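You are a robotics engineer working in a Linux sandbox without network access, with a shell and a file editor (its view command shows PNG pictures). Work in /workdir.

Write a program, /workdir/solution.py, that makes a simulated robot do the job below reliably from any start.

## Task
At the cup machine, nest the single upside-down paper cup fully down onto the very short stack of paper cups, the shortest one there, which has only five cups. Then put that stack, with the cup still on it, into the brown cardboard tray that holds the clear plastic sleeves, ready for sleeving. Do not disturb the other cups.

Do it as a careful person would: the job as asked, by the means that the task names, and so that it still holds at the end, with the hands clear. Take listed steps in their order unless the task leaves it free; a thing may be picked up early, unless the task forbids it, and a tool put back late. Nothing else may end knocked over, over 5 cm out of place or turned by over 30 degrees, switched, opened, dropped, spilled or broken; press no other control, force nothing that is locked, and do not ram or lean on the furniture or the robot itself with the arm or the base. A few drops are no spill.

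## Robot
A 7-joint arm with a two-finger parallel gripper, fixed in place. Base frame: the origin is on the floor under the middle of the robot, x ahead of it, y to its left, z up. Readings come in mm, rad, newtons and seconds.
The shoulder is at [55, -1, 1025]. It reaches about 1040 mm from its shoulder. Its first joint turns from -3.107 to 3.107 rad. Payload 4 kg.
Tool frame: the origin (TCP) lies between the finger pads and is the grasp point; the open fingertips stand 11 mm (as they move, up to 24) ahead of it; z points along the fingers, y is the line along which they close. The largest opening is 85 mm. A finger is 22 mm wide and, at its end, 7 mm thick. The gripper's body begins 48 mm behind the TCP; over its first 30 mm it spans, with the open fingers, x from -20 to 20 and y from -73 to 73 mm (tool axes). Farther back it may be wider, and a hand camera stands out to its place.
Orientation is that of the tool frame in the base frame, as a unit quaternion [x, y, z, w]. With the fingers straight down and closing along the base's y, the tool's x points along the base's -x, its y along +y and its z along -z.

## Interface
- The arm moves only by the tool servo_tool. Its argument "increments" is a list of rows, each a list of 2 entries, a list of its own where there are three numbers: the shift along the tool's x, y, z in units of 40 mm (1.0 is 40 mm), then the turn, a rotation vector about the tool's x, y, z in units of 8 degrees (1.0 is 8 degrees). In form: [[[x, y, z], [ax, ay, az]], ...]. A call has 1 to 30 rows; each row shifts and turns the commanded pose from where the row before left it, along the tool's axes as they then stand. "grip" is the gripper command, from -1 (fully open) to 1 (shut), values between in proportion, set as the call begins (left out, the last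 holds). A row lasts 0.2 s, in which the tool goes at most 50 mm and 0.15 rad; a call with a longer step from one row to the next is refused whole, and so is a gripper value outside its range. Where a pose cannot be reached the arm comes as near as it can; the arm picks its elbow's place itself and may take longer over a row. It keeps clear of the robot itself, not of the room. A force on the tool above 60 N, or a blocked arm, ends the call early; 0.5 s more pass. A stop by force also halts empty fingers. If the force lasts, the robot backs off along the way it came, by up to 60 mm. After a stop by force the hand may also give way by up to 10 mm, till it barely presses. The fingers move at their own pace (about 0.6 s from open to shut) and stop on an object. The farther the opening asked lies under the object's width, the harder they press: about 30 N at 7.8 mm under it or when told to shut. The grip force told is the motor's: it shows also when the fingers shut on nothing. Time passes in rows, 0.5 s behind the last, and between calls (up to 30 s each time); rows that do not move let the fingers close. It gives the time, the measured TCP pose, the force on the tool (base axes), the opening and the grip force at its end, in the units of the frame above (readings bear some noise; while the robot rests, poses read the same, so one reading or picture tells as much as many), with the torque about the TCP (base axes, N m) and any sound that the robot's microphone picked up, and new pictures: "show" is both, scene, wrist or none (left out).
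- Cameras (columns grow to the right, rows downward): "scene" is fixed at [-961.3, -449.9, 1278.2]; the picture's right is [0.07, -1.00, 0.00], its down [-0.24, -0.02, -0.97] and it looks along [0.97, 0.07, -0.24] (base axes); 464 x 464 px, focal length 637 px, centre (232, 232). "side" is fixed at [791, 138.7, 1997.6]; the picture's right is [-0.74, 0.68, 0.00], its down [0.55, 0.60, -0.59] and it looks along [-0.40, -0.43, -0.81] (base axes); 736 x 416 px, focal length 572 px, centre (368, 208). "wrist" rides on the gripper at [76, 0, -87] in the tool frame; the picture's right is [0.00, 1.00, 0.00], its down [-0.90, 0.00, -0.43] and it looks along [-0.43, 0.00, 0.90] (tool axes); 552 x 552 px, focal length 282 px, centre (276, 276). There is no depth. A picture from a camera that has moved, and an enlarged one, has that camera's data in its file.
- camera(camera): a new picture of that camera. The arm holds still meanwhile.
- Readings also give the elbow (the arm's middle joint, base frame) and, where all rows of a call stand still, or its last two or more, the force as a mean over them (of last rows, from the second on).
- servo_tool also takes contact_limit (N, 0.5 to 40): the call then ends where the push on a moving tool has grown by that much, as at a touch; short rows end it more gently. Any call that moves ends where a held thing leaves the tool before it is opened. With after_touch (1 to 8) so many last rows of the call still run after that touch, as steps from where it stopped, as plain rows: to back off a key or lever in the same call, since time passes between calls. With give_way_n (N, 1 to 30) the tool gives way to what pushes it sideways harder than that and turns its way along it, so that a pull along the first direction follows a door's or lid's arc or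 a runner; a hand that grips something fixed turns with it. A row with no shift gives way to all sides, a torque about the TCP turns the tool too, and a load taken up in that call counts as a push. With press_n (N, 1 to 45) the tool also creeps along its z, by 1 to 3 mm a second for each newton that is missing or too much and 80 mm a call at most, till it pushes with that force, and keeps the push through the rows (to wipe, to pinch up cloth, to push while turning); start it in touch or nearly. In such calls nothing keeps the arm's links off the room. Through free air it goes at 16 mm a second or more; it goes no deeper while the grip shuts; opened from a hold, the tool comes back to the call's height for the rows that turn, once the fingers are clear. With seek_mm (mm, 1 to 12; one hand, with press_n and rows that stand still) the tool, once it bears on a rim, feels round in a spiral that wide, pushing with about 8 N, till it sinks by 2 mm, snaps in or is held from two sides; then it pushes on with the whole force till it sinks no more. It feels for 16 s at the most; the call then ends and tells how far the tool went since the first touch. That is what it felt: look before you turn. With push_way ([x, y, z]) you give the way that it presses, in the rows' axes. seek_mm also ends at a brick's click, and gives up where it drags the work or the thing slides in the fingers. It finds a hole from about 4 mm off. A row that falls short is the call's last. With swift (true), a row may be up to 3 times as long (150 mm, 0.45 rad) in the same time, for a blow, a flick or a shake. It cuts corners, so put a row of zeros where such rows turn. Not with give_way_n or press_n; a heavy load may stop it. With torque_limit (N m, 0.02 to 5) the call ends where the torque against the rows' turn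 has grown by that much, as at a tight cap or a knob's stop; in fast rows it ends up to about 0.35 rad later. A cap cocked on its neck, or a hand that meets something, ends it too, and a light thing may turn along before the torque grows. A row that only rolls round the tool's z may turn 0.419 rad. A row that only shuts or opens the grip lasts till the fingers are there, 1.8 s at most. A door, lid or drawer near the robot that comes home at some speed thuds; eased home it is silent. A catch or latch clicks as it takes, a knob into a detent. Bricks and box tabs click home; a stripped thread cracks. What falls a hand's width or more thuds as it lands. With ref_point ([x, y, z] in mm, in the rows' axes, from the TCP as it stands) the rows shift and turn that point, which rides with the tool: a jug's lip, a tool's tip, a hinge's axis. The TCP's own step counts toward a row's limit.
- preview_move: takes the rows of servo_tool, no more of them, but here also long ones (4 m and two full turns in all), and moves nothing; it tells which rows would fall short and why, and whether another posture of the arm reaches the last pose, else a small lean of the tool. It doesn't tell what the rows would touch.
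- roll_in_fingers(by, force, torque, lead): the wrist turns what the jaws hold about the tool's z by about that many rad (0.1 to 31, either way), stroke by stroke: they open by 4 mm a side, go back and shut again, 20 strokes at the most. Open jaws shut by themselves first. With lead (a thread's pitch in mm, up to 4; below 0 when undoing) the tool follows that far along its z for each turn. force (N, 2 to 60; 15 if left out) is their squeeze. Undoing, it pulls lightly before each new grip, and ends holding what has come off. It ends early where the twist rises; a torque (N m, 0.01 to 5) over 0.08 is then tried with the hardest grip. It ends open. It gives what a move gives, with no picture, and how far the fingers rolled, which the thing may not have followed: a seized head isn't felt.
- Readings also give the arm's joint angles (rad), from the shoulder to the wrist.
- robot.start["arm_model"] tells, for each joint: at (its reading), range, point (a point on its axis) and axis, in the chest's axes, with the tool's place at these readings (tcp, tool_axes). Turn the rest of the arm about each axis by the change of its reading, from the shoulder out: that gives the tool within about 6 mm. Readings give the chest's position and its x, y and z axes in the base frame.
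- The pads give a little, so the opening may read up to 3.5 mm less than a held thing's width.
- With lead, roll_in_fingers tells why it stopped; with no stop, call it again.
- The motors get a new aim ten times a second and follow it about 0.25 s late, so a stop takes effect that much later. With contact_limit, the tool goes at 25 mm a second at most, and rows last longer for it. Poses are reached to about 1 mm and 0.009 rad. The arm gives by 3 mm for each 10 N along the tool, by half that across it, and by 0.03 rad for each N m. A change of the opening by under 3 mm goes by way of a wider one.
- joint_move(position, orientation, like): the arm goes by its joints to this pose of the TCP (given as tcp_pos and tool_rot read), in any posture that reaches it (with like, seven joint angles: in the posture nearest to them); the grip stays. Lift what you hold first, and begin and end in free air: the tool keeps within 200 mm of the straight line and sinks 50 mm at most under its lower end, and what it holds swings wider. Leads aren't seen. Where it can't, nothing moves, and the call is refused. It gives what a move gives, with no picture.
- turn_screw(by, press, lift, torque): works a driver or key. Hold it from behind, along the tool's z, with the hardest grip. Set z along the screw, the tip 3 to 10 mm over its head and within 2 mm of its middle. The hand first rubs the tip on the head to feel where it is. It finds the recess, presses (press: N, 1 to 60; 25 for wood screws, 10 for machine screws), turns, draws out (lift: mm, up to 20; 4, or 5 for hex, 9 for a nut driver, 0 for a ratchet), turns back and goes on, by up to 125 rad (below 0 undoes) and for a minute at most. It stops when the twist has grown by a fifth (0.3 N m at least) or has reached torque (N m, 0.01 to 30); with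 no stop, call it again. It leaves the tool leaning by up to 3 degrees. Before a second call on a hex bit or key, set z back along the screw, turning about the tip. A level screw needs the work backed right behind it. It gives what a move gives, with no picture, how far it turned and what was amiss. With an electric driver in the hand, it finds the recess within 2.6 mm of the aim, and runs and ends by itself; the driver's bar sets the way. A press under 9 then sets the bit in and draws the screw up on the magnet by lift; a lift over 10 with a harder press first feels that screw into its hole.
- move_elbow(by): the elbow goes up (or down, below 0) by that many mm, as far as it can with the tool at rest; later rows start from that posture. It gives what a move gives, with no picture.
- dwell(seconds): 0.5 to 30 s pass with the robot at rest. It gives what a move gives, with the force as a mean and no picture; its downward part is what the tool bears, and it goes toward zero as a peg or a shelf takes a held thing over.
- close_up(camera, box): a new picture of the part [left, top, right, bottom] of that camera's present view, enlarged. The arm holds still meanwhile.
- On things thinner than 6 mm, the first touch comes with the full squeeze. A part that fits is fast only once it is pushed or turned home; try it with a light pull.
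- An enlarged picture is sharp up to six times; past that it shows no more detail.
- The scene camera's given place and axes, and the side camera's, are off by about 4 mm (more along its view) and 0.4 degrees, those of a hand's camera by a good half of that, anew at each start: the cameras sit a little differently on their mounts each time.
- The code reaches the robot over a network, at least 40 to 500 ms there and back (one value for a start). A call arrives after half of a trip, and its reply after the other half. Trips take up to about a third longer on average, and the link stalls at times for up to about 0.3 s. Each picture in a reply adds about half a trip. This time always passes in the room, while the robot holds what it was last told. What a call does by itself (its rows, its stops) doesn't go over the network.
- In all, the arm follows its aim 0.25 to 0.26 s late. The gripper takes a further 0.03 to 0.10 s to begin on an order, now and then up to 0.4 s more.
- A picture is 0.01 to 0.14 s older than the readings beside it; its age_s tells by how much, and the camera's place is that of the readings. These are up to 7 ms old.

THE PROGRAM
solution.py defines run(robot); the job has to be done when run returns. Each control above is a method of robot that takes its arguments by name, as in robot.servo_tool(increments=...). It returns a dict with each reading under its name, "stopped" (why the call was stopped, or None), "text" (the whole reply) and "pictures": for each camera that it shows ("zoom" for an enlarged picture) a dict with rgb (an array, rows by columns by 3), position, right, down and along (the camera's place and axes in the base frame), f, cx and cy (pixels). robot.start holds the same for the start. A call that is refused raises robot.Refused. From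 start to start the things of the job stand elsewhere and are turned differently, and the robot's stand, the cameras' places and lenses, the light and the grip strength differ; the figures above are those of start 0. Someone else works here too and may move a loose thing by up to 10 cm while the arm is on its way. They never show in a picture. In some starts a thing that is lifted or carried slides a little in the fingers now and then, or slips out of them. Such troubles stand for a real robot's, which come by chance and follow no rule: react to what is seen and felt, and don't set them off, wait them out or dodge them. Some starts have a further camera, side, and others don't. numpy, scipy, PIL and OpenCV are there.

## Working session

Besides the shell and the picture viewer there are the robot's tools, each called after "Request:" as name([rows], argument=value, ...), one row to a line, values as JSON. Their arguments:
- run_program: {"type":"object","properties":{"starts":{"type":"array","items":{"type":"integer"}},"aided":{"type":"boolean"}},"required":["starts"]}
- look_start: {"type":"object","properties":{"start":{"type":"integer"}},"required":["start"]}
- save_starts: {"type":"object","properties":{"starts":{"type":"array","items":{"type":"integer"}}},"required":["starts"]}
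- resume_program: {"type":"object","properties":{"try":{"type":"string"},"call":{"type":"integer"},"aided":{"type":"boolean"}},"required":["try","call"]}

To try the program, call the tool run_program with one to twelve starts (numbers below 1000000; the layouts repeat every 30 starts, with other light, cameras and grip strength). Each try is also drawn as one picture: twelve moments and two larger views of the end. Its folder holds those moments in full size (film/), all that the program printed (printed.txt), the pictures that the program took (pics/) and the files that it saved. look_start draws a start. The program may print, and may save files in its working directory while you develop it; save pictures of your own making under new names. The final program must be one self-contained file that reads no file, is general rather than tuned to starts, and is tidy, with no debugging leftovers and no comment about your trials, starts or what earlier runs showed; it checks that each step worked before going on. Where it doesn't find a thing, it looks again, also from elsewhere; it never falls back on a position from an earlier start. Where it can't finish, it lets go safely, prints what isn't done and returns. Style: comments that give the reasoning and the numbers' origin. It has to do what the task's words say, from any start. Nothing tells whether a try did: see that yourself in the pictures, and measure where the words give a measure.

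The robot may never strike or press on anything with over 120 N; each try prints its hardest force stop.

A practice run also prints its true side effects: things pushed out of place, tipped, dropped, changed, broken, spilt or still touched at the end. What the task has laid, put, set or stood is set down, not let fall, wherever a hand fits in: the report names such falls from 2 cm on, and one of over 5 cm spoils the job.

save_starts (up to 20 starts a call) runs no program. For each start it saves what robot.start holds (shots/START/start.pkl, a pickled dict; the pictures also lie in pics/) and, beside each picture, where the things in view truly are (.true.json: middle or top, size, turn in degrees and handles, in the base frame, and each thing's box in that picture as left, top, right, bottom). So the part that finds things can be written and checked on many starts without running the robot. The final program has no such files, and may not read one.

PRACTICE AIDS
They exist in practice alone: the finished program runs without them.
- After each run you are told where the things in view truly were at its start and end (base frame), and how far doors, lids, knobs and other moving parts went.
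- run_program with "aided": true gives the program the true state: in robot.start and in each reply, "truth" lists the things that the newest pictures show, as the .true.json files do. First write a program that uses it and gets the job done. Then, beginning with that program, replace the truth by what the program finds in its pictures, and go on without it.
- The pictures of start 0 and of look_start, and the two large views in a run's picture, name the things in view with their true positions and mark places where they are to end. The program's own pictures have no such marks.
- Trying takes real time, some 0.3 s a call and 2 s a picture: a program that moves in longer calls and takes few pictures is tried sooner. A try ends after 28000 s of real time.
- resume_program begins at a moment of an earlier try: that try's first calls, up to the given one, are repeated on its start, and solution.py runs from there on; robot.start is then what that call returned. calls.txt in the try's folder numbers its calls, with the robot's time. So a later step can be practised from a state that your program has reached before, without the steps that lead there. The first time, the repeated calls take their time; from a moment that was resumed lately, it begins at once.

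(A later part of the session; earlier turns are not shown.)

```bash
cd /workdir; ls; wc -l main.py; for s in 7 8 9; do echo "=== $s"; cat runs/023_start$s/printed.txt | tail -60; done
```

```text
__pycache__
aided1.py
clear.py
dev.py
dump.py
dump2.py
dv.py
ed.py
ex.py
exp.py
inj.py
lib0.py
lib1.py
logs.py
main.py
main_v019.py
main_v022.py
mk.sh
pics
qs.py
runs
shots
solution.py
st.sh
start0
t1.py
t_dims.py
t_f.py
t_f2.py
t_guard.py
t_h.py
t_h2.py
t_h3.py
t_h4.py
t_room.py
t_sl.py
t_tops.py
t_v.py
tools.py
vis.py
1074 main.py
=== 7
SCENARIO cup_beside
Setback: injected
Setback: the cups are no longer where they were
Done: the cup is nested on the short stack, and the stack stands in the tray.
=== 8
SCENARIO stack_back
Setback: injected
Setback: no clear way for the hand
Setback: no clear way for the hand
Setback: no clear way for the hand
Setback: no clear way for the hand
Not done: the cup is not known to be nested, and the stack is not known to stand in the tray (no clear way for the hand).
=== 9
SCENARIO stack_tray
Setback: injected
Setback: no clear way for the hand
Setback: the cups are no longer where they were
Done: the cup is nested on the short stack, and the stack stands in the tray.
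```

```bash
cd /workdir; sed -n 1,560p main.py
```

```text
"""Nest the single paper cup onto the shortest stack, then stand that stack in the cardboard tray.

The hand camera first finds the machine by its yellow guard.  From then on everything is in the
machine's frame, in mm and degrees: the origin lies on the floor under the front right corner of
the deck, x runs into the machine, y to the left and z up.  Only the machine's fixed shape and the
shapes of a cup and of the tray are known beforehand (all measured in hand-camera pictures); where
the cups and the tray are is looked up, and looked up again just before the hand closes in.
"""
import contextlib
import itertools
from typing import NamedTuple

import cv2
import numpy as np
from scipy import ndimage, signal
from scipy.spatial.transform import Rotation

UP = np.array([0.0, 0.0, 1.0])
COMPASS = np.arange(0, 360, 10)


class Setback(Exception):
    """A step did not work out; the job goes on from a fresh look at the machine."""


# ---------------------------------------------------------------------------------------- geometry

def unit(v):
    return v / np.maximum(np.linalg.norm(v, axis=-1, keepdims=True), 1e-9)


def grid(*axes):
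    """Every combination of the given values, one per row."""
    return np.stack(np.meshgrid(*axes, indexing="ij"), -1).reshape(-1, len(axes)).astype(float)


def span(reach, step):
    return np.arange(-(reach // step), reach // step + 1) * step


def heading(degrees):
    angle = np.radians(degrees)
    return np.stack([np.cos(angle), np.sin(angle), 0 * angle], -1)


def bearing(v):
    return np.degrees(np.arctan2(v[1], v[0]))


def leaning(lean, toward):
    """The direction that leans from the vertical by lean, toward a compass direction."""
    return np.sin(np.radians(lean)) * heading(toward) + np.cos(np.radians(lean)) * UP


def turn_z(degrees):
    return Rotation.from_euler("z", degrees, degrees=True).as_matrix()


def placed(points, places):
    """The points of a shape, once for each of the places (x, y, turn about z)."""
    c, s = np.cos(np.radians(places[:, 2:3])), np.sin(np.radians(places[:, 2:3]))
    x, y, z = np.transpose(points)
    return np.stack([places[:, :1] + c * x - s * y, places[:, 1:2] + s * x + c * y, 0 * c + z], -1)


def scores(score, tries):
    return np.concatenate([score(part) for part in np.array_split(tries, len(tries) // 4000 + 1)])


def best_of(score, tries, count=1):
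    return tries[np.argsort(-scores(score, tries))[:count]]


def climb(score, starts, steps, grids=3):
    """Walk uphill from the starts on ever finer grids, of which only the best third goes on to the
    next; gives the highest summit and its score."""
    offsets = grid(*((0, -step, step) if step else [0] for step in steps))
    for level in range(grids):
        for _ in range(10):
            tries = starts[:, None] + offsets / 2 ** level
            way = scores(score, np.vstack(tries)).reshape(len(tries), -1).argmax(1)
            starts = np.unique(tries[np.arange(len(tries)), way], axis=0)
            if not way.any():
                break
        starts = best_of(score, starts, len(starts) // 3 + 1)
    return starts[0], score(starts)[0]


def tool_axes(az, tilt):
    """The tool's axes as columns.  The fingers close level, across the compass direction az, and
    lean toward az by tilt; the camera sits on the side away from az."""
    lean = Rotation.from_euler("y", -tilt, degrees=True).as_matrix()
    return turn_z(az) @ lean @ np.diag([-1.0, 1.0, -1.0])


class Pose(NamedTuple):
    at: np.ndarray
    az: float
    tilt: float

    @property
    def axes(self):
        return tool_axes(self.az, self.tilt)

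    def shifted(self, by):
        return self._replace(at=self.at + by)

    def backed(self, mm):
        return self.shifted(-mm * self.axes[:, 2])


# ------------------------------------------------------------------------------------ what is where

LEDGE, DECK, SLEEVES = 750.0, 935.0, 761.0      # heights of the surfaces that cups stand on
CUP, STACK, NESTED = 50.0, 70.8, 75.0           # heights of one cup, of the stack, of both nested
RIM_RADIUS, BASE_RADIUS = 25.2, 18.9            # a cup's open end and its closed end
WALL_TAPER = 0.102                              # radius gained per mm from the closed end
DISC_RADIUS, DISC_DEPTH = 17.4, 3.8             # the white disc sunk into the closed end
TRAY_TOP = 815.0
LYING, MOUTH_UP = 97.0, 180.0                   # leans after a fall; the taper adds 7 degrees


# Obstacles are upright prisms: (x, y, turn, half length, half width, rounding, top).
def block(x0, x1, y0, y1, top):
    return (x0 + x1) / 2, (y0 + y1) / 2, 0, (x1 - x0) / 2, (y1 - y0) / 2, 0, top


def bar(a, b, radius, top):
    run = np.subtract(b, a)[:2]
    return a[0] + run[0] / 2, a[1] + run[1] / 2, bearing(run), np.hypot(*run) / 2, 0, radius, top


MACHINE = [
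    block(-169, 400, -512, 900, LEDGE),
    block(0, 400, 0, 900, DECK),
    block(21, 108, 135, 280, 1040),             # yellow guard
    block(21, 105, 119, 315, 938),              # its foot plate
    block(53, 400, 173, 258, 1400),             # the lever that rises out of it
    block(83, 105, 36, 94, 959),                # start and stop buttons
    bar((23, 23), (54, 40), 7, 975),            # lifting eye, at its widest
    bar((30, 27), (47, 37), 7, 991),            # lifting eye, its crown
    block(190, 400, -270, 173, 1100),           # rails at the back
    block(30, 400, -520, -300, 1400),           # feeder behind the tray
    block(-177, 400, -900, -512, 1500),         # cabinet on the right
]

# Between the lifting eye and the guard, at the deck's front, both fingers fit beside the stack.
DECK_FRONT = np.array([26.0, 85.0, DECK])


def foot_height(lean, height):
    """How far above the surface the middle of the open end is when cups rest with this lean."""
    across, along = abs(np.sin(np.radians(lean))), np.cos(np.radians(lean))
    return max(RIM_RADIUS * across, BASE_RADIUS * across - height * along)


class Cups(NamedTuple):
    """A cup or a stack: the middle of its open end, its length, and how its closed end leans."""
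    foot: np.ndarray
    height: float
    lean: float = 0.0
    toward: float = 0.0

    @property
    def obstacle(self):
        end = self.foot + self.height * leaning(self.lean, self.toward)
        return bar(self.foot, end, RIM_RADIUS, max(self.foot[2], end[2]) + RIM_RADIUS * (abs(self.lean) == LYING))

    def grasps(self, hold):
        """The tool poses that take them in this hold: any az, unless they lie on their side."""
        if self.lean == LYING:
            return [hold.pose(self.foot, self.toward + 180, LYING), hold.pose(self.foot, self.toward, -LYING)]
        return [hold.pose(self.foot, az, self.lean) for az in COMPASS]


class Hold(NamedTuple):
    """How cups sit in the hand: their foot in the tool's frame, the tool's tilt at which they are
    upright, their length, and their width between the pads."""
    foot: np.ndarray
    tilt: float
    height: float
    width: float

    @property
    def axis(self):
        return tool_axes(0, self.tilt).T @ UP

    def pose(self, foot, az, lean=0):
        """The tool pose that puts the cups on foot, upright or leaning away from az."""
        tilt = (self.tilt + lean + 180) % 360 - 180
        return Pose(foot - tool_axes(az, tilt) @ self.foot, az, tilt)


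def hold_at(tilt, up, ahead, height, width):
    """The hold with the TCP `up` above the foot and the cups' axis `ahead` of it toward az."""
    return Hold(tool_axes(0, tilt).T @ (ahead, 0, -up), tilt, height, width)


# The pads reach 21 mm past the TCP and are 22 mm wide.  The cup is held by its upper two thirds,
# so that the fingers stay above the buttons and beside the eye when it goes onto the stack.
CUP_HOLDS = [hold_at(20, 38, 0, CUP, 45.5), hold_at(-40, 38, -5, CUP, 45.5)]
# Only the lowest 20 mm of the nested stack are the stack's own rims.  From the front at 45 degrees
# the pads reach down to 5 mm above the foot, which leaves room for the stack to slide in them; from
# above, the palm meets the top cup when they are 10 mm above it, so that is the second choice.  Where
# neither has room, the top cup is held as before: pushed home, it carries the stack.
STACK_HOLDS = [hold_at(-45, 28, -7, NESTED, 50), hold_at(20, 33, 0, NESTED, 50),
               hold_at(20, 63, 0, NESTED, 45.5), hold_at(-40, 63, -5, NESTED, 45.5)]
# Fallen cups are held round their middle.  The first tilt lets the hand stand them up in one go; the
# others serve to lay them where it can.
FALLEN_TILTS = (-52, 52, -75, 75, -97, 97, -140, 140, -120, 120)
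HOVER = 60.0                                    # above its seat, the cup clears the stack by 14 mm
OPEN = 60.0                                     # 5 mm of play on each side of the rims
FINGERTIPS = grid((-11, 11), [0], [23.5])       # their edges in the tool's frame, 30 mm open


def filled(x, y, z, step):
    return grid(*(np.linspace(a, b, int(np.ceil((b - a) / step)) + 1) for a, b in (x, y, z)))


def hand_points(opening):
    """Points that fill the hand, in the tool's frame, from its data and from pictures of it."""
    half = opening / 2
    finger = np.vstack([filled((-11, 11), (half, half + 7), (-17, 21), 8),
                        filled((-13.5, 13.5), (half, half + 14), (-27, -4), 9),
                        filled((-19, 19), (half - 5, half + 32), (-44, -24), 10)])
    return np.vstack([finger, finger * (1, -1, 1),
                      filled((-20, 20), (-70, 70), (-100, -48), 18),        # palm and linkage
                      filled((-55, 40), (-20, 20), (-125, -85), 20),        # connector box
                      filled((65, 100), (-14, 14), (-122, -87), 18),        # camera
                      filled((-38, 38), (-38, 38), (-300, -100), 38)])      # wrist


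def load_points(hold):
    """The hand's points together with those of the cups that it holds."""
    around = RIM_RADIUS * heading(np.arange(0, 360, 30)) @ tool_axes(0, hold.tilt)
    rings = [hold.foot + up * hold.axis + around for up in (0, hold.height / 2, hold.height)]
    return np.vstack([hand_points(hold.width), *rings])


def gaps(points, poses, obstacles):
    """For each obstacle, how near the points come to it in any of the poses."""
    x, y, turn, half_length, half_width, rounding, top = np.transpose(obstacles)
    nearest = np.full(len(obstacles), np.inf)
    for pose in poses:
        p = points @ pose.axes.T + pose.at
        local = ((p[:, :1] - x) + 1j * (p[:, 1:2] - y)) * np.exp(-1j * np.radians(turn))
        flat = np.hypot(np.maximum(abs(local.real) - half_length, 0),
                        np.maximum(abs(local.imag) - half_width, 0)) - rounding
        distance = np.hypot(np.maximum(flat, 0), np.maximum(p[:, 2:] - top, 0))
        nearest = np.minimum(nearest, distance.min(0))
    return nearest


# ------------------------------------------------------------------------------------------- seeing

class View:
    """A hand-camera picture with its camera, in the arm's working frame."""

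    def __init__(self, picture, arm):
        self.rgb = np.asarray(picture["rgb"], np.float32)
        self.tcp, self.tool = arm.measured()
        self.eye = (np.array(picture["position"]) - arm.origin) @ arm.rot + self.tool @ arm.eye_shift
        self.axes = np.array([picture[name] for name in ("right", "down", "along")]) @ arm.rot
        self.f = picture["f"]
        self.centre = np.array([picture["cx"], picture["cy"]]) - 0.5
        # The weakest channel tells white paper from yellow and brown; its logarithm makes
        # contrasts independent of the light.
        self.white = np.log(self.rgb.min(2) + 20)
        self.warm = np.maximum(self.rgb[..., 0] - self.rgb[..., 2], 0)

    def project(self, points):
        p = (points - self.eye) @ self.axes.T
        return self.centre + self.f * p[..., :2] / np.maximum(p[..., 2:], 1e-3)

    def on_plane(self, pixel, z):
        ray = np.append((pixel - self.centre) / self.f, 1) @ self.axes
        return self.eye + ray * (z - self.eye[2]) / ray[2]


def blurred(image, sigma):
    return cv2.GaussianBlur(image, (0, 0), sigma)


def read(image, pixels):
    return ndimage.map_coordinates(image, [pixels[..., 1], pixels[..., 0]], order=1)


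def step_score(view, image, edges, gap):
    """A function that tells, for places (x, y, turn) of a shape, by how much the image rises across
    the shape's edges.  An edge is (start, end, the way to its high side); gap is in mm."""
    points = np.vstack([np.linspace(a, b, 12) for a, b, _ in edges])
    across = np.repeat([(*way, 0) for _, _, way in edges], 12, 0) * gap
    image = blurred(image, 0.35 * gap)

    def score(places, shift=0):
        high, low = (read(image, view.project(placed(points + side, places) - shift))
                     for side in (across, -across))
        return (high - low).mean(1)
    return score


# The guard's outline about the middle of its U-shaped top; the high side is the yellow one.
GUARD_MIDDLE = np.array([45.0, 207.0, 0.0])
GUARD_EDGES = [
    ((-10.5, -55, 1040), (-10.5, 0, 1040), (-1, 0)),        # back of the front wall
    ((-10.5, 2, 1040), (-10.5, 57, 1040), (-1, 0)),
    ((-24, -67, DECK), (-24, 68, DECK), (1, 0)),            # its foot
    ((-9, 72.5, 1040), (55, 72.5, 1040), (0, -1)),          # left wall
    ((-5, 61.5, 1040), (55, 61.5, 1040), (0, 1)),
    ((-21, -72, 1040), (15, -72, 1040), (0, 1)),            # right wall
    ((-7, -58.5, 1040), (7, -58.5, 1040), (0, -1)),
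]
GUARD_FITS = 0.52       # the guard in full view scores 0.6 to 0.8, a sunlit carton up to 0.45


def yellow_patches(view):
    """For each large patch of the guard's colour: its middle pixel, and the picture's yellowness
    scaled so that this patch reads about 1."""
    hue, saturation, value = cv2.split(cv2.cvtColor(blurred(view.rgb, 0.8), cv2.COLOR_RGB2HSV))
    paint = (hue > 26) & (hue < 54) & (saturation > 0.55) & (value > 50)    # the paint's hue is 36
    count, labels, stats, middles = cv2.connectedComponentsWithStats(paint.astype(np.uint8))
    for i in range(1, count):
        if stats[i, cv2.CC_STAT_AREA] > 800:
            yield middles[i], np.minimum(view.warm / np.percentile(view.warm[labels == i], 60), 1)


def find_guard(view):
    """The best place (x, y, turn) for the guard, its score, and the yellowness it was found in."""
    best = None, 0, None
    for middle, yellow in yellow_patches(view):
        score = step_score(view, yellow, GUARD_EDGES, 5)
        x, y, _ = view.on_plane(middle, 1000)
        facing = bearing((x, y) - view.eye[:2])
        tries = grid(x + span(48, 6), y + span(48, 6), facing + span(84, 6))
        place, value = climb(score, best_of(score, tries), (3, 3, 3))
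        if value > best[1]:
            best = place, value, yellow
    return best


def refine_guard(views):
    """The guard's place together with the error of the camera's place on the hand.  That error, a
    few mm, turns with the hand, so views taken with the hand turned differently tell it apart."""
    finds = [find_guard(view) for view in views]
    if min(value for _, value, _ in finds) < GUARD_FITS:
        raise Setback("the yellow guard is not where it seemed to be")
    fit = np.append(np.mean([place for place, _, _ in finds], 0), (0, 0, 0))
    for gap in (4, 2):
        each = [step_score(view, yellow, GUARD_EDGES, gap) for view, (_, _, yellow) in zip(views, finds)]
        fit, _ = climb(lambda fits: sum(score(fits[:, :3], (fits[:, 3:] @ view.tool.T)[:, None])
                                        for view, score in zip(views, each)),
                       fit[None], np.array([1, 1, 0.3, 1, 1, 1]) * gap / 4)
    return fit[:3], fit[3:]


# The tray about the middle of its pile of sleeves: the inside of its brown rim, and the pale pile.
TRAY_RIM = [
    ((-123, 77, TRAY_TOP), (102, 75, TRAY_TOP), (0, 1)),
    ((107, 71, TRAY_TOP), (145, -68, TRAY_TOP), (0.96, 0.26)),
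    ((132, -92, TRAY_TOP), (-68, -98, TRAY_TOP), (0, -1)),
    ((-91, -87, TRAY_TOP), (-127, 76, TRAY_TOP), (-0.98, -0.21)),
]
TRAY_PILE = [
    ((-95, 42, SLEEVES), (95, 58, SLEEVES), (0.08, -1)),
    ((104, 50, SLEEVES), (111, -30, SLEEVES), (-1, -0.08)),
]


def find_tray(view, around, reach, swing):
    """The tray's place (x, y, turn) within reach and swing of around, and its score."""
    rim = step_score(view, np.minimum(view.warm / 40, 1), TRAY_RIM, 5)
    pile = step_score(view, view.white, TRAY_PILE, 6)

    def score(places):
        return rim(places) + 0.2 * pile(places)
    tries = around + grid(span(reach, 6), span(reach, 6), span(swing, 4))
    return climb(score, best_of(score, tries), (3, 3, 2))


def tray_walls(place):
    ends = placed([end for a, b, way in TRAY_RIM for end in (a, b)], place[None])[0]
    return [bar(a, b, 3, TRAY_TOP + 2) for a, b in zip(ends, np.roll(ends, -1, 0))]


def find_tops(views):
    """The closed ends (x, y, z) of all standing cups and stacks.  Each view is laid onto level
    planes 5 mm apart; at the right height a smooth bright disc shows at one spot in all of them."""
    xs, ys, zs = np.arange(-200, 200, 2), np.arange(-520, 460, 2), np.arange(785, 1045, 5)
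    dx, dy = np.mgrid[-24:25:2, -24:25:2]
    ring = np.exp(-0.5 * ((np.hypot(dx, dy) - BASE_RADIUS) / 1.2) ** 2)
    ring /= ring.sum() * BASE_RADIUS
    inside = np.hypot(dx, dy) < 12
    kernels = np.array([ring * dx, ring * dy, -1.0 * inside / inside.sum()], np.float32)
    whites = [blurred(view.white, 0.8) for view in views]
    corners = grid((0, len(xs) - 1), (0, len(ys) - 1)).astype(np.float32)
    votes = []
    for z in zs:
        each = []
        for view, white in zip(views, whites):
            pixels = view.project(grid(xs[[0, -1]], ys[[0, -1]], [z])).astype(np.float32)
            warp = cv2.getPerspectiveTransform(pixels, corners[:, ::-1].copy())
            gx, gy = np.gradient(cv2.warpPerspective(white, warp, (len(ys), len(xs))))
            steep = np.sqrt(gx * gx + gy * gy)
            slopes = np.array([gx, gy, steep]) / (steep + 0.05)
            each.append(signal.fftconvolve(slopes, kernels, "same", axes=(1, 2)).sum(0))
        # Two views agree by chance now and then, three hardly ever; the others may be blocked.
        votes.append(np.sort(each, 0)[-3:-1].mean(0))
    best, level = np.max(votes, 0), np.argmax(votes, 0)
    tops = []
    while best.max() > 0.22:
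        i, j = np.unravel_index(best.argmax(), best.shape)
        tops.append(np.array([xs[i], ys[j], zs[level[i, j]]], float))
        best[np.hypot(xs[:, None] - xs[i], ys - ys[j]) < 2 * BASE_RADIUS] = 0
    return tops


def outline(feet, axes, height, eye):
    """The edges that cups show to the eye, each as points, the outward and the lengthwise direction
    there, whether it is in sight, and whether its inner side is sure to be the brighter one."""
    feet, axes = feet[:, None], axes[:, None]
    level = ((eye - feet) * axes).sum(-1, keepdims=True)
    near = unit(eye - feet - level * axes)
    side = np.cross(axes, near)
    distance = np.maximum(((eye - feet) * near).sum(-1, keepdims=True), 1)
    graze = np.arccos(np.clip((BASE_RADIUS + WALL_TAPER * (height - level)) / distance, -1, 1))

    def arc(radius, up, middle, half):
        angle = middle + half * np.linspace(-1, 1, 14)[:, None]
        out = np.cos(angle) * near + np.sin(angle) * side
        return feet + up * axes + radius * out, out, np.cross(axes, out)

    def flank(angle):
        out = np.cos(angle) * near + np.sin(angle) * side
        down = np.linspace(3, CUP - 8, 8)[:, None]
        points = feet + (height - down) * axes + (BASE_RADIUS + WALL_TAPER * down) * out
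        return points, out, WALL_TAPER * out - axes

    from_above = level > height
    return [(*arc(BASE_RADIUS, height, np.pi * from_above, 1.5), True, True),
            (*arc(DISC_RADIUS, height - DISC_DEPTH, np.pi, 1.3), from_above, True),
            (*arc(RIM_RADIUS, 0.6, np.pi * (level < 0), 1.5), True, False),
            (*flank(graze), graze < 2.6, False),
            (*flank(-graze), graze < 2.6, False)]


def outline_score(view, blur):
    """A function that tells, from 0 to 1, how well outlines of cups lie on edges in the picture."""
    down, right = np.gradient(blurred(view.white, blur))
    slope = (right + 1j * down) * blur

    def score(feet, axes, height):
        total = count = 0
        edges = outline(feet, np.broadcast_to(axes, feet.shape), np.reshape(height, (-1, 1, 1)), view.eye)
        for points, out, along, seen, brighter in edges:
            pixels = view.project(points)
            normal = 1j * ((view.project(points + along) - pixels) @ (1, 1j))
            normal *= np.sign((normal.conj() * ((view.project(points + out) - pixels) @ (1, 1j))).real)
            g = read(slope, pixels)
            fall = -(g * normal.conj()).real / (abs(normal) + 1e-9)
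            fall = np.maximum(fall, 0 if brighter else -0.5 * fall)
            weight = np.broadcast_to(seen, points.shape)[..., 0]
            # An edge counts by its direction and, only up to a contrast of some 15 %, by its strength.
            total = total + (weight * fall ** 2 / (abs(g) + 1e-6) / (abs(g) + 0.05)).sum(1)
            count = count + weight.sum(1)
        return total / count
    return score


FITS = 0.5              # from close by, true outlines score 0.6 to 0.85 and chance ones under 0.4
FALLEN_FITS = 0.66      # from afar, the sides of the tall stacks score up to 0.6 as a fallen cup


def fit_outline(views, shape, tries, steps):
    """Fit the parameters that shape turns into feet, axes and heights, in the two views that show
    them best.  The closed end has several edges close together and a single climb may settle on the
    wrong one, so the hundred tries that do best in blurred pictures all climb in the sharp ones."""
    def score_with(blur):
        each = [outline_score(view, blur) for view in views]
        return lambda fits: np.sort([score(*shape(fits)) for score in each], 0)[-2:].mean(0)
    return climb(score_with(1.0), best_of(score_with(2.5), tries, 100), steps, grids=5)


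def fit_cups(views, like, tries):
    """Cups as long and leaning as like, fitted from the tries (x, y, z, toward), and their score."""
    fit, value = fit_outline(views, lambda fits: (fits[:, :3], leaning(like.lean, fits[:, 3]), like.height),
                             tries, (1.6, 1.6, 1.6, 4 * (like.lean == LYING)))
    return like._replace(foot=fit[:3], toward=fit[3]), value


def find_near(view, cups, reach):
    """The cups within reach of where they were, or None."""
    tries = (*cups.foot, cups.toward) + grid(span(reach, 2), span(reach, 2), [0], [0])
    found, value = fit_cups([view], cups, tries)
    return found if value > FITS else None


def find_fallen(views, spots, height):
    """Cups of this length that lie on their side or stand mouth up on one of the spots, or None."""
    finds = []
    for lean, towards in ((LYING, COMPASS[::2]), (MOUTH_UP, [0])):
        feet = spots + foot_height(lean, height) * UP
        tries = np.vstack([np.insert(feet, 3, toward, axis=1) for toward in towards])
        finds.append(fit_cups(views, Cups(None, height, lean), tries))
    found, value = max(finds, key=lambda find: find[1])
    return found if value > FALLEN_FITS else None


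def find_hold(view, hold):
    """The hold as the picture shows it, or None.  Flat pads let the cups shift and swing only in
    their own plane."""
    def shape(fits):
        axes = np.stack([-np.sin(np.radians(fits[:, 3])), 0 * fits[:, 3], -np.cos(np.radians(fits[:, 3]))], -1)
        return view.tcp + fits[:, :3] @ view.tool.T, axes @ view.tool.T, hold.height
    tries = (*hold.foot, hold.tilt) + grid(span(18, 2), [0], span(18, 2), span(15, 3))
    fit, value = fit_outline([view], shape, tries, (1.6, 0.8, 1.6, 2))
    return hold._replace(foot=fit[:3], tilt=fit[3]) if value > FITS else None


# ------------------------------------------------------------------------------------------ the arm

SHOULDER = np.array([60.0, 0.0, 1025.0])        # on the first joint's axis, in the base frame
UPPER_ARM, FOREARM, HAND = 421.0, 314.4, 309.5  # shoulder to elbow to wrist to TCP, from the arm model
CAMERA_ON_HAND = np.array([76.0, 0.0, -87.0])
STILL = [[0, 0, 0], [0, 0, 0]]


class Arm:
    """Moves the tool in a working frame: the base frame at first, the machine's once it is found."""

    def __init__(self, robot):
        self.robot = robot
        self.rot, self.origin, self.eye_shift = np.eye(3), np.zeros(3), np.zeros(3)
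        self.reply = robot.start
        self.asked = 85.0
        self.aim = self.measured()      # rows add to the commanded pose, so that is tracked

    def reframe(self, rot, origin):
        """Change to a frame given in the present one."""
        self.aim = (self.aim[0] - origin) @ rot, rot.T @ self.aim[1]
        self.rot, self.origin = self.rot @ rot, self.origin + self.rot @ origin

    def measured(self):
        return ((np.array(self.reply["tcp_pos"]) - self.origin) @ self.rot,
                self.rot.T @ Rotation.from_quat(self.reply["tool_rot"]).as_matrix())

    @property
    def pose(self):
        at, axes = self.aim
        az = bearing(axes[:, 1]) - 90
        return Pose(at, az, np.degrees(np.arctan2(axes[:, 2] @ heading(az), -axes[2, 2])))

    @property
    def shoulder(self):
        return (SHOULDER - self.origin) @ self.rot

    @property
    def holding(self):
        """Empty fingers arrive at the opening asked for and then press no more."""
        return self.reply["gripper_force"] > 3 and self.reply["opening"] > self.asked
```

```bash
cd /workdir; sed -n 560,1080p main.py
```

```text
    def twist(self, pose):
        """az counted from the direction straight away from the robot, where the last joint ends."""
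        return (pose.az - bearing(pose.at - self.shoulder)) % 360

    def raised_elbow(self, pose):
        """Where the elbow is for this pose when it is as high as it can be."""
        run = pose.backed(HAND).at - self.shoulder
        stretch = np.linalg.norm(run)
        spread = np.arccos(np.clip((stretch ** 2 + UPPER_ARM ** 2 - FOREARM ** 2) / (2 * stretch * UPPER_ARM), -1, 1))
        slope = np.arcsin(run[2] / stretch) + spread
        return self.shoulder + UPPER_ARM * (np.cos(slope) * heading(bearing(run)) + np.sin(slope) * UP)

    def strain(self, pose):
        """By how many mm or degrees a pose lies beyond what the arm does well with its elbow up.  The
        limits keep a little short of the stretched arm's 735 mm and the wrist's 117 degrees."""
        wrist = pose.backed(HAND).at
        stretch = np.linalg.norm(wrist - self.shoulder)
        bend = np.degrees(np.arccos(unit(wrist - self.raised_elbow(pose)) @ pose.axes[:, 2]))
        return max(stretch - 720, 280 - stretch, bend - 113, abs(self.twist(pose) - 180) - 140)

    def path(self, poses, step):
        """Poses from the present one through the given ones, a row's length apart.  The hand turns
        the way round that keeps the last joint off its end."""
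        dense = []
        for a, b in zip([self.pose, *poses], poses):
            swing = (bearing(b.at - self.shoulder) - bearing(a.at - self.shoulder) + 180) % 360 - 180
            turn, lean = self.twist(b) - self.twist(a) + swing, b.tilt - a.tilt
            rows = int(np.ceil(max(np.linalg.norm(b.at - a.at) / step, np.hypot(turn, lean) / 7, 0.1)))
            dense += [Pose(a.at + (b.at - a.at) * t, a.az + turn * t, a.tilt + lean * t)
                      for t in np.arange(1, rows + 1) / rows]
        return dense

    def rows_to(self, pose):
        """The rows from the aim to a pose close by: one, unless a stop has left the tool askew."""
        at, axes = self.aim
        self.aim = pose.at, pose.axes
        turn = Rotation.from_matrix(axes.T @ pose.axes).as_rotvec(degrees=True) / 8
        count = int(np.linalg.norm(turn)) + 1
        shifts = [(pose.at - at) @ axes / 40] + [np.zeros(3)] * (count - 1)
        return [[shift.tolist(), (turn / count).tolist()] for shift in shifts]

    def move(self, *poses, step=35, **options):
        """Go through the poses; gives the reason if the arm stopped on the way."""
        path = self.path(poses, step)
        while path:
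            rows = []
            while path and len(rows) < 30:
                rows += self.rows_to(path.pop(0))
            self.reply = self.robot.servo_tool(increments=rows, **options)
            at, axes = self.measured()
            slant = Rotation.from_matrix(axes @ self.aim[1].T).as_rotvec()
            if self.reply["stopped"] or np.linalg.norm(at - self.aim[0]) > 12 or np.linalg.norm(slant) > 0.07:
                self.aim = at, axes
                return self.reply["stopped"] or "the arm fell short"
            # Part of what the servo leaves is lasting and part is new with every move, so half of
            # it is taken into the next one.
            self.aim = (self.aim[0] + at) / 2, Rotation.from_rotvec(slant / 2).as_matrix() @ self.aim[1]
        return None

    def go(self, *poses, **options):
        """A move that has to arrive."""
        stopped = self.move(*poses, **options)
        if stopped:
            raise Setback(stopped)

    def settle(self, pose, **options):
        """Go to a pose and take out what the servo leaves, which can be 2 or 3 mm."""
        for _ in range(4):
            self.go(pose, step=20, **options)
            if np.linalg.norm(self.measured()[0] - pose.at) < 1.3:
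                break

    def grip(self, opening):
        self.asked = opening
        self.reply = self.robot.servo_tool(increments=[STILL] * 2, grip=1 - 2 * opening / 85)

    def look(self):
        """A picture is a little older than its readings, so the arm first comes to rest."""
        self.reply = self.robot.servo_tool(increments=[STILL], show="wrist")
        if not self.reply["pictures"]:
            self.reply = self.robot.camera(camera="wrist")
        return View(self.reply["pictures"]["wrist"], self)

    # The servo lets the elbow wander, most of all while the upper arm stands upright, and in the end
    # a joint runs into its stop.  These two bring it back.

    def raise_elbow(self):
        sag = self.raised_elbow(self.pose)[2] - self.reply["elbow"][2]
        if sag > 30:
            with contextlib.suppress(self.robot.Refused):
                self.reply = self.robot.move_elbow(by=float(sag))

    def swing(self, pose):
        """Go through free air by the joints, to a posture with the elbow up and the wrist in
        mid-range; tells whether the robot found a way."""
        at, axes = self.origin + self.rot @ pose.at, self.rot @ pose.axes
        like = [np.radians(bearing(at - SHOULDER)), 0.2, 0, 1.3, 0, 1.6, np.radians(self.twist(pose) - 180)]
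        try:
            self.reply = self.robot.joint_move(position=at.tolist(), like=like,
                                               orientation=Rotation.from_matrix(axes).as_quat().tolist())
        except self.robot.Refused:
            return False
        self.aim = self.measured()
        return not self.reply["stopped"]


# ------------------------------------------------------------------------------------------ the job

def camera_pose(x, y, z, az, tilt=-30):
    """The pose that puts the camera at a point; at a tilt of -25 it looks straight down."""
    return Pose(np.array([x, y, z]) - tool_axes(az, tilt) @ CAMERA_ON_HAND, az, tilt)


# Looking poses, with the fingers well above the guard.  The survey of the ledge begins in the middle,
# where there is most room for a change of posture; its third pose is over the tray's end.
GUARD_VIEWS = [camera_pose(-140, 330, 1280, 180), camera_pose(-110, 240, 1280, 240),
               camera_pose(-110, 150, 1280, 120)]
LEDGE_VIEWS = [camera_pose(x, y, 1280, 180)
               for x, y in ((-180, -60), (-120, -220), (-190, -370), (-100, 130), (-140, 330))]
HIGH = 1170.0                                   # the TCP's height in those poses


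class Job:
    def __init__(self, robot):
        self.arm = Arm(robot)
        self.cup = self.stack = self.tray = self.hold = None
        self.others = []                        # the tall stacks, as obstacles
        self.machine_found = self.nested = self.delivered = False

    # Planning

    def obstacles(self, *wanted):
        """All that the hand must keep off: everything but the cups it is after."""
        loose = [cups.obstacle for cups in (self.cup, self.stack)
                 if cups and not any(cups is other for other in wanted)]
        return MACHINE + self.others + loose + ([] if self.tray is None else tray_walls(self.tray))

    def clearest(self, options, obstacles, stages=lambda pose: [pose]):
        """The pose that leaves the open hand the most room in all its stages, or None if each is out
        of reach or within 2 mm of something.  Among equals, the one that needs the least turning."""
        best, lowest = None, np.inf
        hand = hand_points(OPEN)
        for pose in options:
            if max(map(self.arm.strain, stages(pose))) < 0:
                room = gaps(hand, stages(pose), obstacles)
                cost = (np.maximum(30 - room, 0) ** 2).sum()
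                cost += 0.3 * abs(self.arm.twist(pose) - self.arm.twist(self.arm.pose))
                if room.min() > 2 and cost < lowest:
                    best, lowest = pose, cost
        return best

    def grasp_pose(self, cups, hold):
        return self.clearest(cups.grasps(hold), self.obstacles(cups),
                             lambda pose: [pose, pose.backed(30), pose.backed(70)])

    def nest_pose(self, hold):
        seat = self.stack.foot + (NESTED - CUP) * UP
        return self.clearest([hold.pose(seat, az) for az in np.arange(0, 360, 5)], self.obstacles(self.stack),
                             lambda pose: [pose, pose.shifted(25 * UP), pose.shifted(HOVER * UP)])

    def travel(self, goal):
        """Go to a pose by the shortest of some simple routes (straight, or level at some height and
        perhaps drawn back from the machine) that stays within reach and keeps 25 mm from everything
        that neither of its ends is nearer to."""
        start, obstacles = self.arm.pose, self.obstacles()
        points = load_points(self.hold) if self.hold else hand_points(self.arm.asked)
        needed = np.minimum(gaps(points, [start, goal], obstacles), 25) - 1
        allowed = max(self.arm.strain(start), self.arm.strain(goal), 0) + 1
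        routes = [[goal]]
        for z, back, turned in itertools.product(np.arange(min(start.at[2], goal.at[2]), HIGH + 35, 35),
                                                 (np.inf, -120, -190), ((start, goal), (start, start), (goal, goal))):
            routes.append([like._replace(at=np.array([min(end.at[0], back), end.at[1], z]))
                           for end, like in zip((start, goal), turned)] + [goal])
        routes.sort(key=lambda route: round(sum(np.linalg.norm(b.at - a.at) for a, b in zip([start, *route], route))))
        for route in routes:
            path = self.arm.path(route, 20)
            if max(map(self.arm.strain, path)) < allowed and all(
                    (gaps(points, [pose], obstacles) >= needed).all() for pose in path):
                for corner in route:
                    self.arm.go(corner)
                    self.check_hand()
                    self.arm.raise_elbow()
                return
        raise Setback("no clear way for the hand")

    # Looking

    def find_machine(self, shift):
        """Sweep the camera round the robot, at about the start pose's radius, until the guard shows."""
        arm = self.arm

        def lookout(direction):
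            return Pose(arm.shoulder + shift + 380 * heading(direction) + 175 * UP, direction + 180, -45)

        arm.grip(85)
        now = bearing(arm.pose.at - arm.shoulder)
        for nudge, share in itertools.product((0, 5, -5), (0.5, 0.75, 0.25, 0)):
            if arm.swing(lookout(share * now + nudge)):     # out of the start posture, whatever it is
                break
        directions = [0, 45, -45, 90, -90, 135, -135, 22, -22, 68, -68]
        while directions:
            now, direction = bearing(arm.pose.at - arm.shoulder), directions.pop(0)
            if not arm.swing(lookout(direction)):
                arm.go(*map(lookout, np.linspace(now, direction, int(abs(direction - now) / 10) + 2)))
            place, value, _ = find_guard(arm.look())
            if value > GUARD_FITS:
                break
            if value > 0.3 and direction % 1 == 0:      # perhaps the guard at the picture's edge: face it
                directions.insert(0, bearing(place[:2] - arm.shoulder[:2]))
        else:
            raise Setback("the machine's yellow guard is nowhere to be seen")
        self.enter_frame(place)
        arm.swing(GUARD_VIEWS[0].shifted(shift))
        views = []
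        for pose in GUARD_VIEWS:
            arm.go(pose.shifted(shift))
            views.append(arm.look())
        place, arm.eye_shift = refine_guard(views)
        self.enter_frame(place)
        self.machine_found = True

    def enter_frame(self, guard):
        rot = turn_z(guard[2])
        self.arm.reframe(rot, np.append(guard[:2], 0) - rot @ GUARD_MIDDLE)

    def in_tray(self, point):
        x, y, _ = (point - np.append(self.tray[:2], 0)) @ turn_z(self.tray[2])
        return abs(x) < 115 and -90 < y < 75

    def floor_under(self, point):
        return DECK if point[0] > 0 and point[1] > 0 else SLEEVES if self.in_tray(point) else LEDGE

    def rested(self, cups):
        """The cups at the height that their surface gives them, which is surer than a picture's."""
        z = self.floor_under(cups.foot) + foot_height(cups.lean, cups.height)
        return cups._replace(foot=np.append(cups.foot[:2], z))

    def fallen(self, views, height):
        """Search the ledge, the tray and the free part of the deck for cups that have fallen over."""
        spots = np.vstack([grid(range(-166, 0, 6), range(-490, 400, 6)), grid(range(3, 190, 6), range(3, 120, 6))])
        found = find_fallen(views, np.array([(*spot, self.floor_under((*spot, 0))) for spot in spots]), height)
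        return found and self.rested(found)

    def survey(self, shift, troubled):
        """Find the tray and all cups afresh.  The single cup and the short stack are told from the
        other stacks, which are 130 mm high or more, by their height above what they stand on."""
        self.arm.grip(85)
        self.travel(LEDGE_VIEWS[0].shifted(shift))
        views = []
        for pose in LEDGE_VIEWS:
            if not self.arm.swing(pose.shifted(shift)):
                self.travel(pose.shifted(shift))
            views.append(self.arm.look())
        self.tray, value = find_tray(views[2], np.append(views[2].eye[:2] + (80, 0), 0), 150, 28)
        if value < 0.3:
            self.tray = None
            raise Setback("the tray is not to be seen")
        self.cup = self.stack = None
        self.others = []
        for top in find_tops(views):
            foot = np.append(top[:2], self.floor_under(top))
            height = top[2] - foot[2]
            if abs(height - CUP) < 10 and not self.cup:
                self.cup = Cups(foot, CUP)
            elif abs(height - STACK) < 11 and not self.stack:
                self.stack = Cups(foot, NESTED if self.nested else STACK)
            elif height > CUP + 10:
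                self.others.append(bar(top, top, RIM_RADIUS + 3, top[2] + 5))    # they lean a little
        # From above, cups on their side can pass for a standing cup, so a fallen find comes first.
        if not self.stack:
            self.cup, self.stack = None, self.fallen(views, NESTED)
        elif not self.nested and (troubled or not self.cup):
            self.cup = self.fallen(views, CUP) or self.cup
        if not self.stack:
            raise Setback("the short stack is not to be seen")
        if self.nested and (self.cup or self.stack.lean):
            self.nested, self.stack = False, self.stack._replace(height=STACK)

    def look_again(self, view, cups):
        """Where the cups are in this view; someone may have moved them by up to 100 mm."""
        found = find_near(view, cups, 12) or find_near(view, cups, 110)
        if not found:
            raise Setback("the cups are no longer where they were")
        return self.rested(found)

    def check_hand(self):
        if self.hold and not self.arm.holding:
            raise Setback("the cups slipped out of the fingers")

    def check_hold(self, view):
        self.check_hand()
        self.hold = find_hold(view, self.hold) or self.hold

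    # Handling

    def pick(self, name, holds):
        """Close the fingers on self.cup or self.stack, with the first of the holds that has room."""
        self.arm.grip(OPEN)
        for _ in range(4):
            cups = getattr(self, name)
            for hold in holds:
                pose = self.grasp_pose(cups, hold)
                if pose:
                    break
            else:
                raise Setback(f"no room for the fingers at the {name}")
            self.travel(pose.backed(70))
            seen = self.look_again(self.arm.look(), cups)
            setattr(self, name, seen)
            if np.linalg.norm(seen.foot - cups.foot) < 6:
                break
        else:
            raise Setback(f"the {name} does not stay in place")
        pose = hold.pose(seen.foot, pose.az + seen.toward - cups.toward, pose.tilt - hold.tilt)
        self.arm.settle(pose.backed(45))
        self.arm.settle(pose, contact_limit=5)
        # The squeeze is about 4 N for each mm under the width, but grippers differ: a weak one is
        # sent on to its limit, which it reaches 8 mm under.
        self.arm.grip(hold.width - 5.5)
        if self.arm.holding and self.arm.reply["gripper_force"] < 20:
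            self.arm.grip(hold.width - 9)
        if not self.arm.holding or abs(self.arm.reply["opening"] - hold.width) > 3.5:
            raise Setback(f"the fingers missed the {name}")
        self.hold, self.delivered = hold, False
        setattr(self, name, None)

    def lower(self, foot, az, force, lean=0):
        """Lower the held cups toward foot until they touch; gives how far above it they came to rest.
        They may have slid down in the fingers on the way, which a new picture shows."""
        touched = self.arm.move(self.hold.pose(foot - 20 * UP, az, lean), step=5, contact_limit=force)
        before, view = self.hold, self.arm.look()
        self.check_hold(view)
        if not touched:
            raise Setback("nothing was felt under the cups")
        return min((view.tcp + view.tool @ hold.foot)[2] for hold in (before, self.hold)) - foot[2]

    def release(self):
        self.hold = None
        self.arm.grip(OPEN)
        self.arm.go(self.arm.pose.backed(70), step=20)

    def nest(self):
        arm = self.arm
        self.pick("cup", [hold for hold in CUP_HOLDS if self.nest_pose(hold)])
        arm.go(arm.pose.shifted(60 * UP))
        for _ in range(4):
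            # From beside the stack, one picture shows both it and the held cup, so what is left of
            # the camera's error drops out of the step from one to the other.
            seated = self.nest_pose(self.hold)
            beside = seated and self.clearest(
                [seated.shifted(HOVER * UP + side * seated.axes[:, 1]) for side in (55, -55)], self.obstacles())
            if not beside:
                raise Setback("no room for the hand at the stack")
            self.travel(beside)
            view = arm.look()
            self.check_hold(view)
            before, self.stack = self.stack, self.look_again(view, self.stack)
            if np.linalg.norm(self.stack.foot - before.foot) > 10:
                continue
            seat = self.stack.foot + (NESTED - CUP) * UP
            arm.go(self.hold.pose(seat + HOVER * UP, seated.az), step=20)
            self.check_hold(arm.look())
            arm.settle(self.hold.pose(seat + HOVER * UP, seated.az))
            excess = self.lower(seat, seated.az, 6)
            if 2.5 < excess < 10:               # more than the pictures' error: push once more, harder
                excess = self.lower(seat, seated.az, 10)
            if excess < 6:
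                break
            arm.go(self.hold.pose(seat + HOVER * UP, seated.az), step=10)
        else:
            raise Setback("the cup does not go fully down on the stack")
        self.stack, self.nested = self.stack._replace(height=NESTED), True
        self.draw_forward()
        self.release()

    def draw_forward(self):
        """With the fingers still on its top cup, slide the stack to where it can be gripped low."""
        stack = self.stack
        if stack.foot[2] != DECK or stack.foot[0] > 70:
            return
        start = self.arm.pose.shifted(1.5 * UP)         # takes the pressure off the deck
        self.arm.go(start, start.shifted(DECK_FRONT - stack.foot), step=5)
        self.stack = stack._replace(foot=DECK_FRONT)

    def feel_for_cup(self):
        """No single cup is in sight, so it may be on the stack.  It adds only 4 mm, too little for the
        pictures; the fingertips, set on the edge of the closed end, press it home and feel the height."""
        arm = self.arm
        arm.grip(30)
        over = self.stack.foot + (NESTED + 35) * UP
        pose = self.clearest([Pose(over, az, tilt) for az in COMPASS for tilt in (0, 20)], self.obstacles(self.stack),
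                             lambda pose: [pose.shifted(-20 * UP), pose.shifted(40 * UP)])
        if not pose:
            raise Setback("no room for the hand at the stack")
        self.travel(pose.shifted(40 * UP))
        before, self.stack = self.stack, self.look_again(arm.look(), self.stack)
        if np.linalg.norm(self.stack.foot - before.foot) > 10:
            raise Setback("the stack is no longer where it was")
        pose = pose.shifted(self.stack.foot - before.foot)
        arm.settle(pose, contact_limit=6)
        arm.move(pose.shifted(-25 * UP), step=3, contact_limit=6)
        at, axes = arm.measured()
        height = (at + FINGERTIPS @ axes.T - self.stack.foot)[:, 2].min()
        arm.go(pose.shifted(40 * UP))
        if not (STACK + NESTED) / 2 < height < NESTED + 3:
            raise Setback("the single cup is neither in sight nor down on the stack")
        self.stack, self.nested = self.stack._replace(height=NESTED), True

    def deliver(self):
        arm = self.arm
        self.pick("stack", STACK_HOLDS)
        arm.go(arm.pose.shifted(12 * UP), step=10)
        arm.go(arm.pose.backed(50))
        spot = np.append(self.tray[:2], SLEEVES) + 10 * heading(self.tray[2])
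        pose = self.clearest([self.hold.pose(spot, az) for az in COMPASS], self.obstacles(),
                             lambda pose: [pose, pose.backed(70), pose.shifted(150 * UP)])
        if not pose:
            raise Setback("no room for the hand in the tray")
        self.travel(pose.shifted(150 * UP))
        view = arm.look()
        self.check_hold(view)
        # The hand hides most of the tray here: enough shows to confirm its place, not to search for it.
        if find_tray(view, self.tray, 6, 0)[1] < 0.12:
            raise Setback("the tray is no longer where it was")
        arm.settle(self.hold.pose(np.append(spot[:2], TRAY_TOP + 15), pose.az))
        if self.lower(spot, pose.az, 3) > 15:
            raise Setback("the stack met something above the sleeves")
        self.stack, self.delivered = Cups(spot, NESTED), True
        self.release()

    def set_aside(self):
        """Put the held cups on the free part of the ledge: upright if the hold allows it, or else on
        their side along the ledge, where the hand has room to take them anew and stand them up."""
        self.arm.go(self.arm.pose.shifted(20 * UP))
        for lean, azs in ((0, COMPASS), (LYING, (90, 270)), (-LYING, (90, 270))):
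            feet = grid([-90], (140, 200, 260), [LEDGE + foot_height(lean, self.hold.height)])
            pose = self.clearest([self.hold.pose(foot, az, lean) for foot in feet for az in azs], self.obstacles(),
                                 lambda pose: [pose, pose.backed(70), pose.shifted(30 * UP)])
            if pose:
                break
        else:
            raise Setback("no room on the ledge")
        cups = Cups(pose.at + pose.axes @ self.hold.foot, self.hold.height, lean, pose.az + 180)
        self.travel(pose.shifted(30 * UP))
        self.check_hold(self.arm.look())
        self.lower(cups.foot, pose.az, 3, lean)
        self.others.append(cups.obstacle)

    def put_right(self, name):
        """Turn the fallen cup or stack toward upright; from mouth up, that takes two goes."""
        height = getattr(self, name).height
        self.pick(name, [hold_at(tilt, 28, 7 * np.sign(tilt), height, 47.5) for tilt in FALLEN_TILTS])
        self.set_aside()
        self.release()

    def free_hand(self):
        """After a setback: put down what is held, open the fingers and draw them back."""
        arm = self.arm
        arm.move(arm.pose)                      # a slip may be reported only by the next call
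        if self.hold and arm.holding:
            try:
                self.set_aside()
            except Setback:
                if arm.holding:
                    arm.move(arm.pose.shifted((LEDGE - arm.pose.at[2]) * UP), contact_limit=3)
        if self.hold and not arm.holding:
            self.nested = False                 # a fall may have parted the cup from the stack
        self.hold = None
        arm.grip(max(OPEN, arm.asked))
        if arm.pose.at[2] < HIGH - 70:
            arm.move(arm.pose.backed(70), contact_limit=10)

    def advance(self):
        """Do what the survey shows is left to do."""
        if self.stack.lean:
            self.put_right("stack")
        elif self.cup and self.cup.lean:
            self.put_right("cup")
        else:
            if self.cup:
                self.nest()
            elif not self.nested:
                self.feel_for_cup()
            self.deliver()

    def work(self):
        """Every round begins with a survey, so the last one confirms that the job is done."""
        setbacks = []
        for attempt in range(12):
            shift = attempt % 3 * np.array([-20.0, 15.0, 0.0])      # each round looks from elsewhere
            try:
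                if not self.machine_found:
                    self.find_machine(shift)
                self.survey(shift, troubled=bool(setbacks))
                if self.nested and self.delivered and self.in_tray(self.stack.foot):
                    return
                self.advance()
            except Setback as why:
                print("Setback:", why)
                self.free_hand()
                setbacks.append(str(why))
                if setbacks.count(str(why)) > 3:
                    raise
        raise Setback("too many setbacks")


def run(robot):
    job = Job(robot)
    try:
        job.work()
        print("Done: the cup is nested on the short stack, and the stack stands in the tray.")
    except Setback as why:
        left = "" if job.nested else "the cup is not known to be nested, and "
        print(f"Not done: {left}the stack is not known to stand in the tray ({why}).")
```

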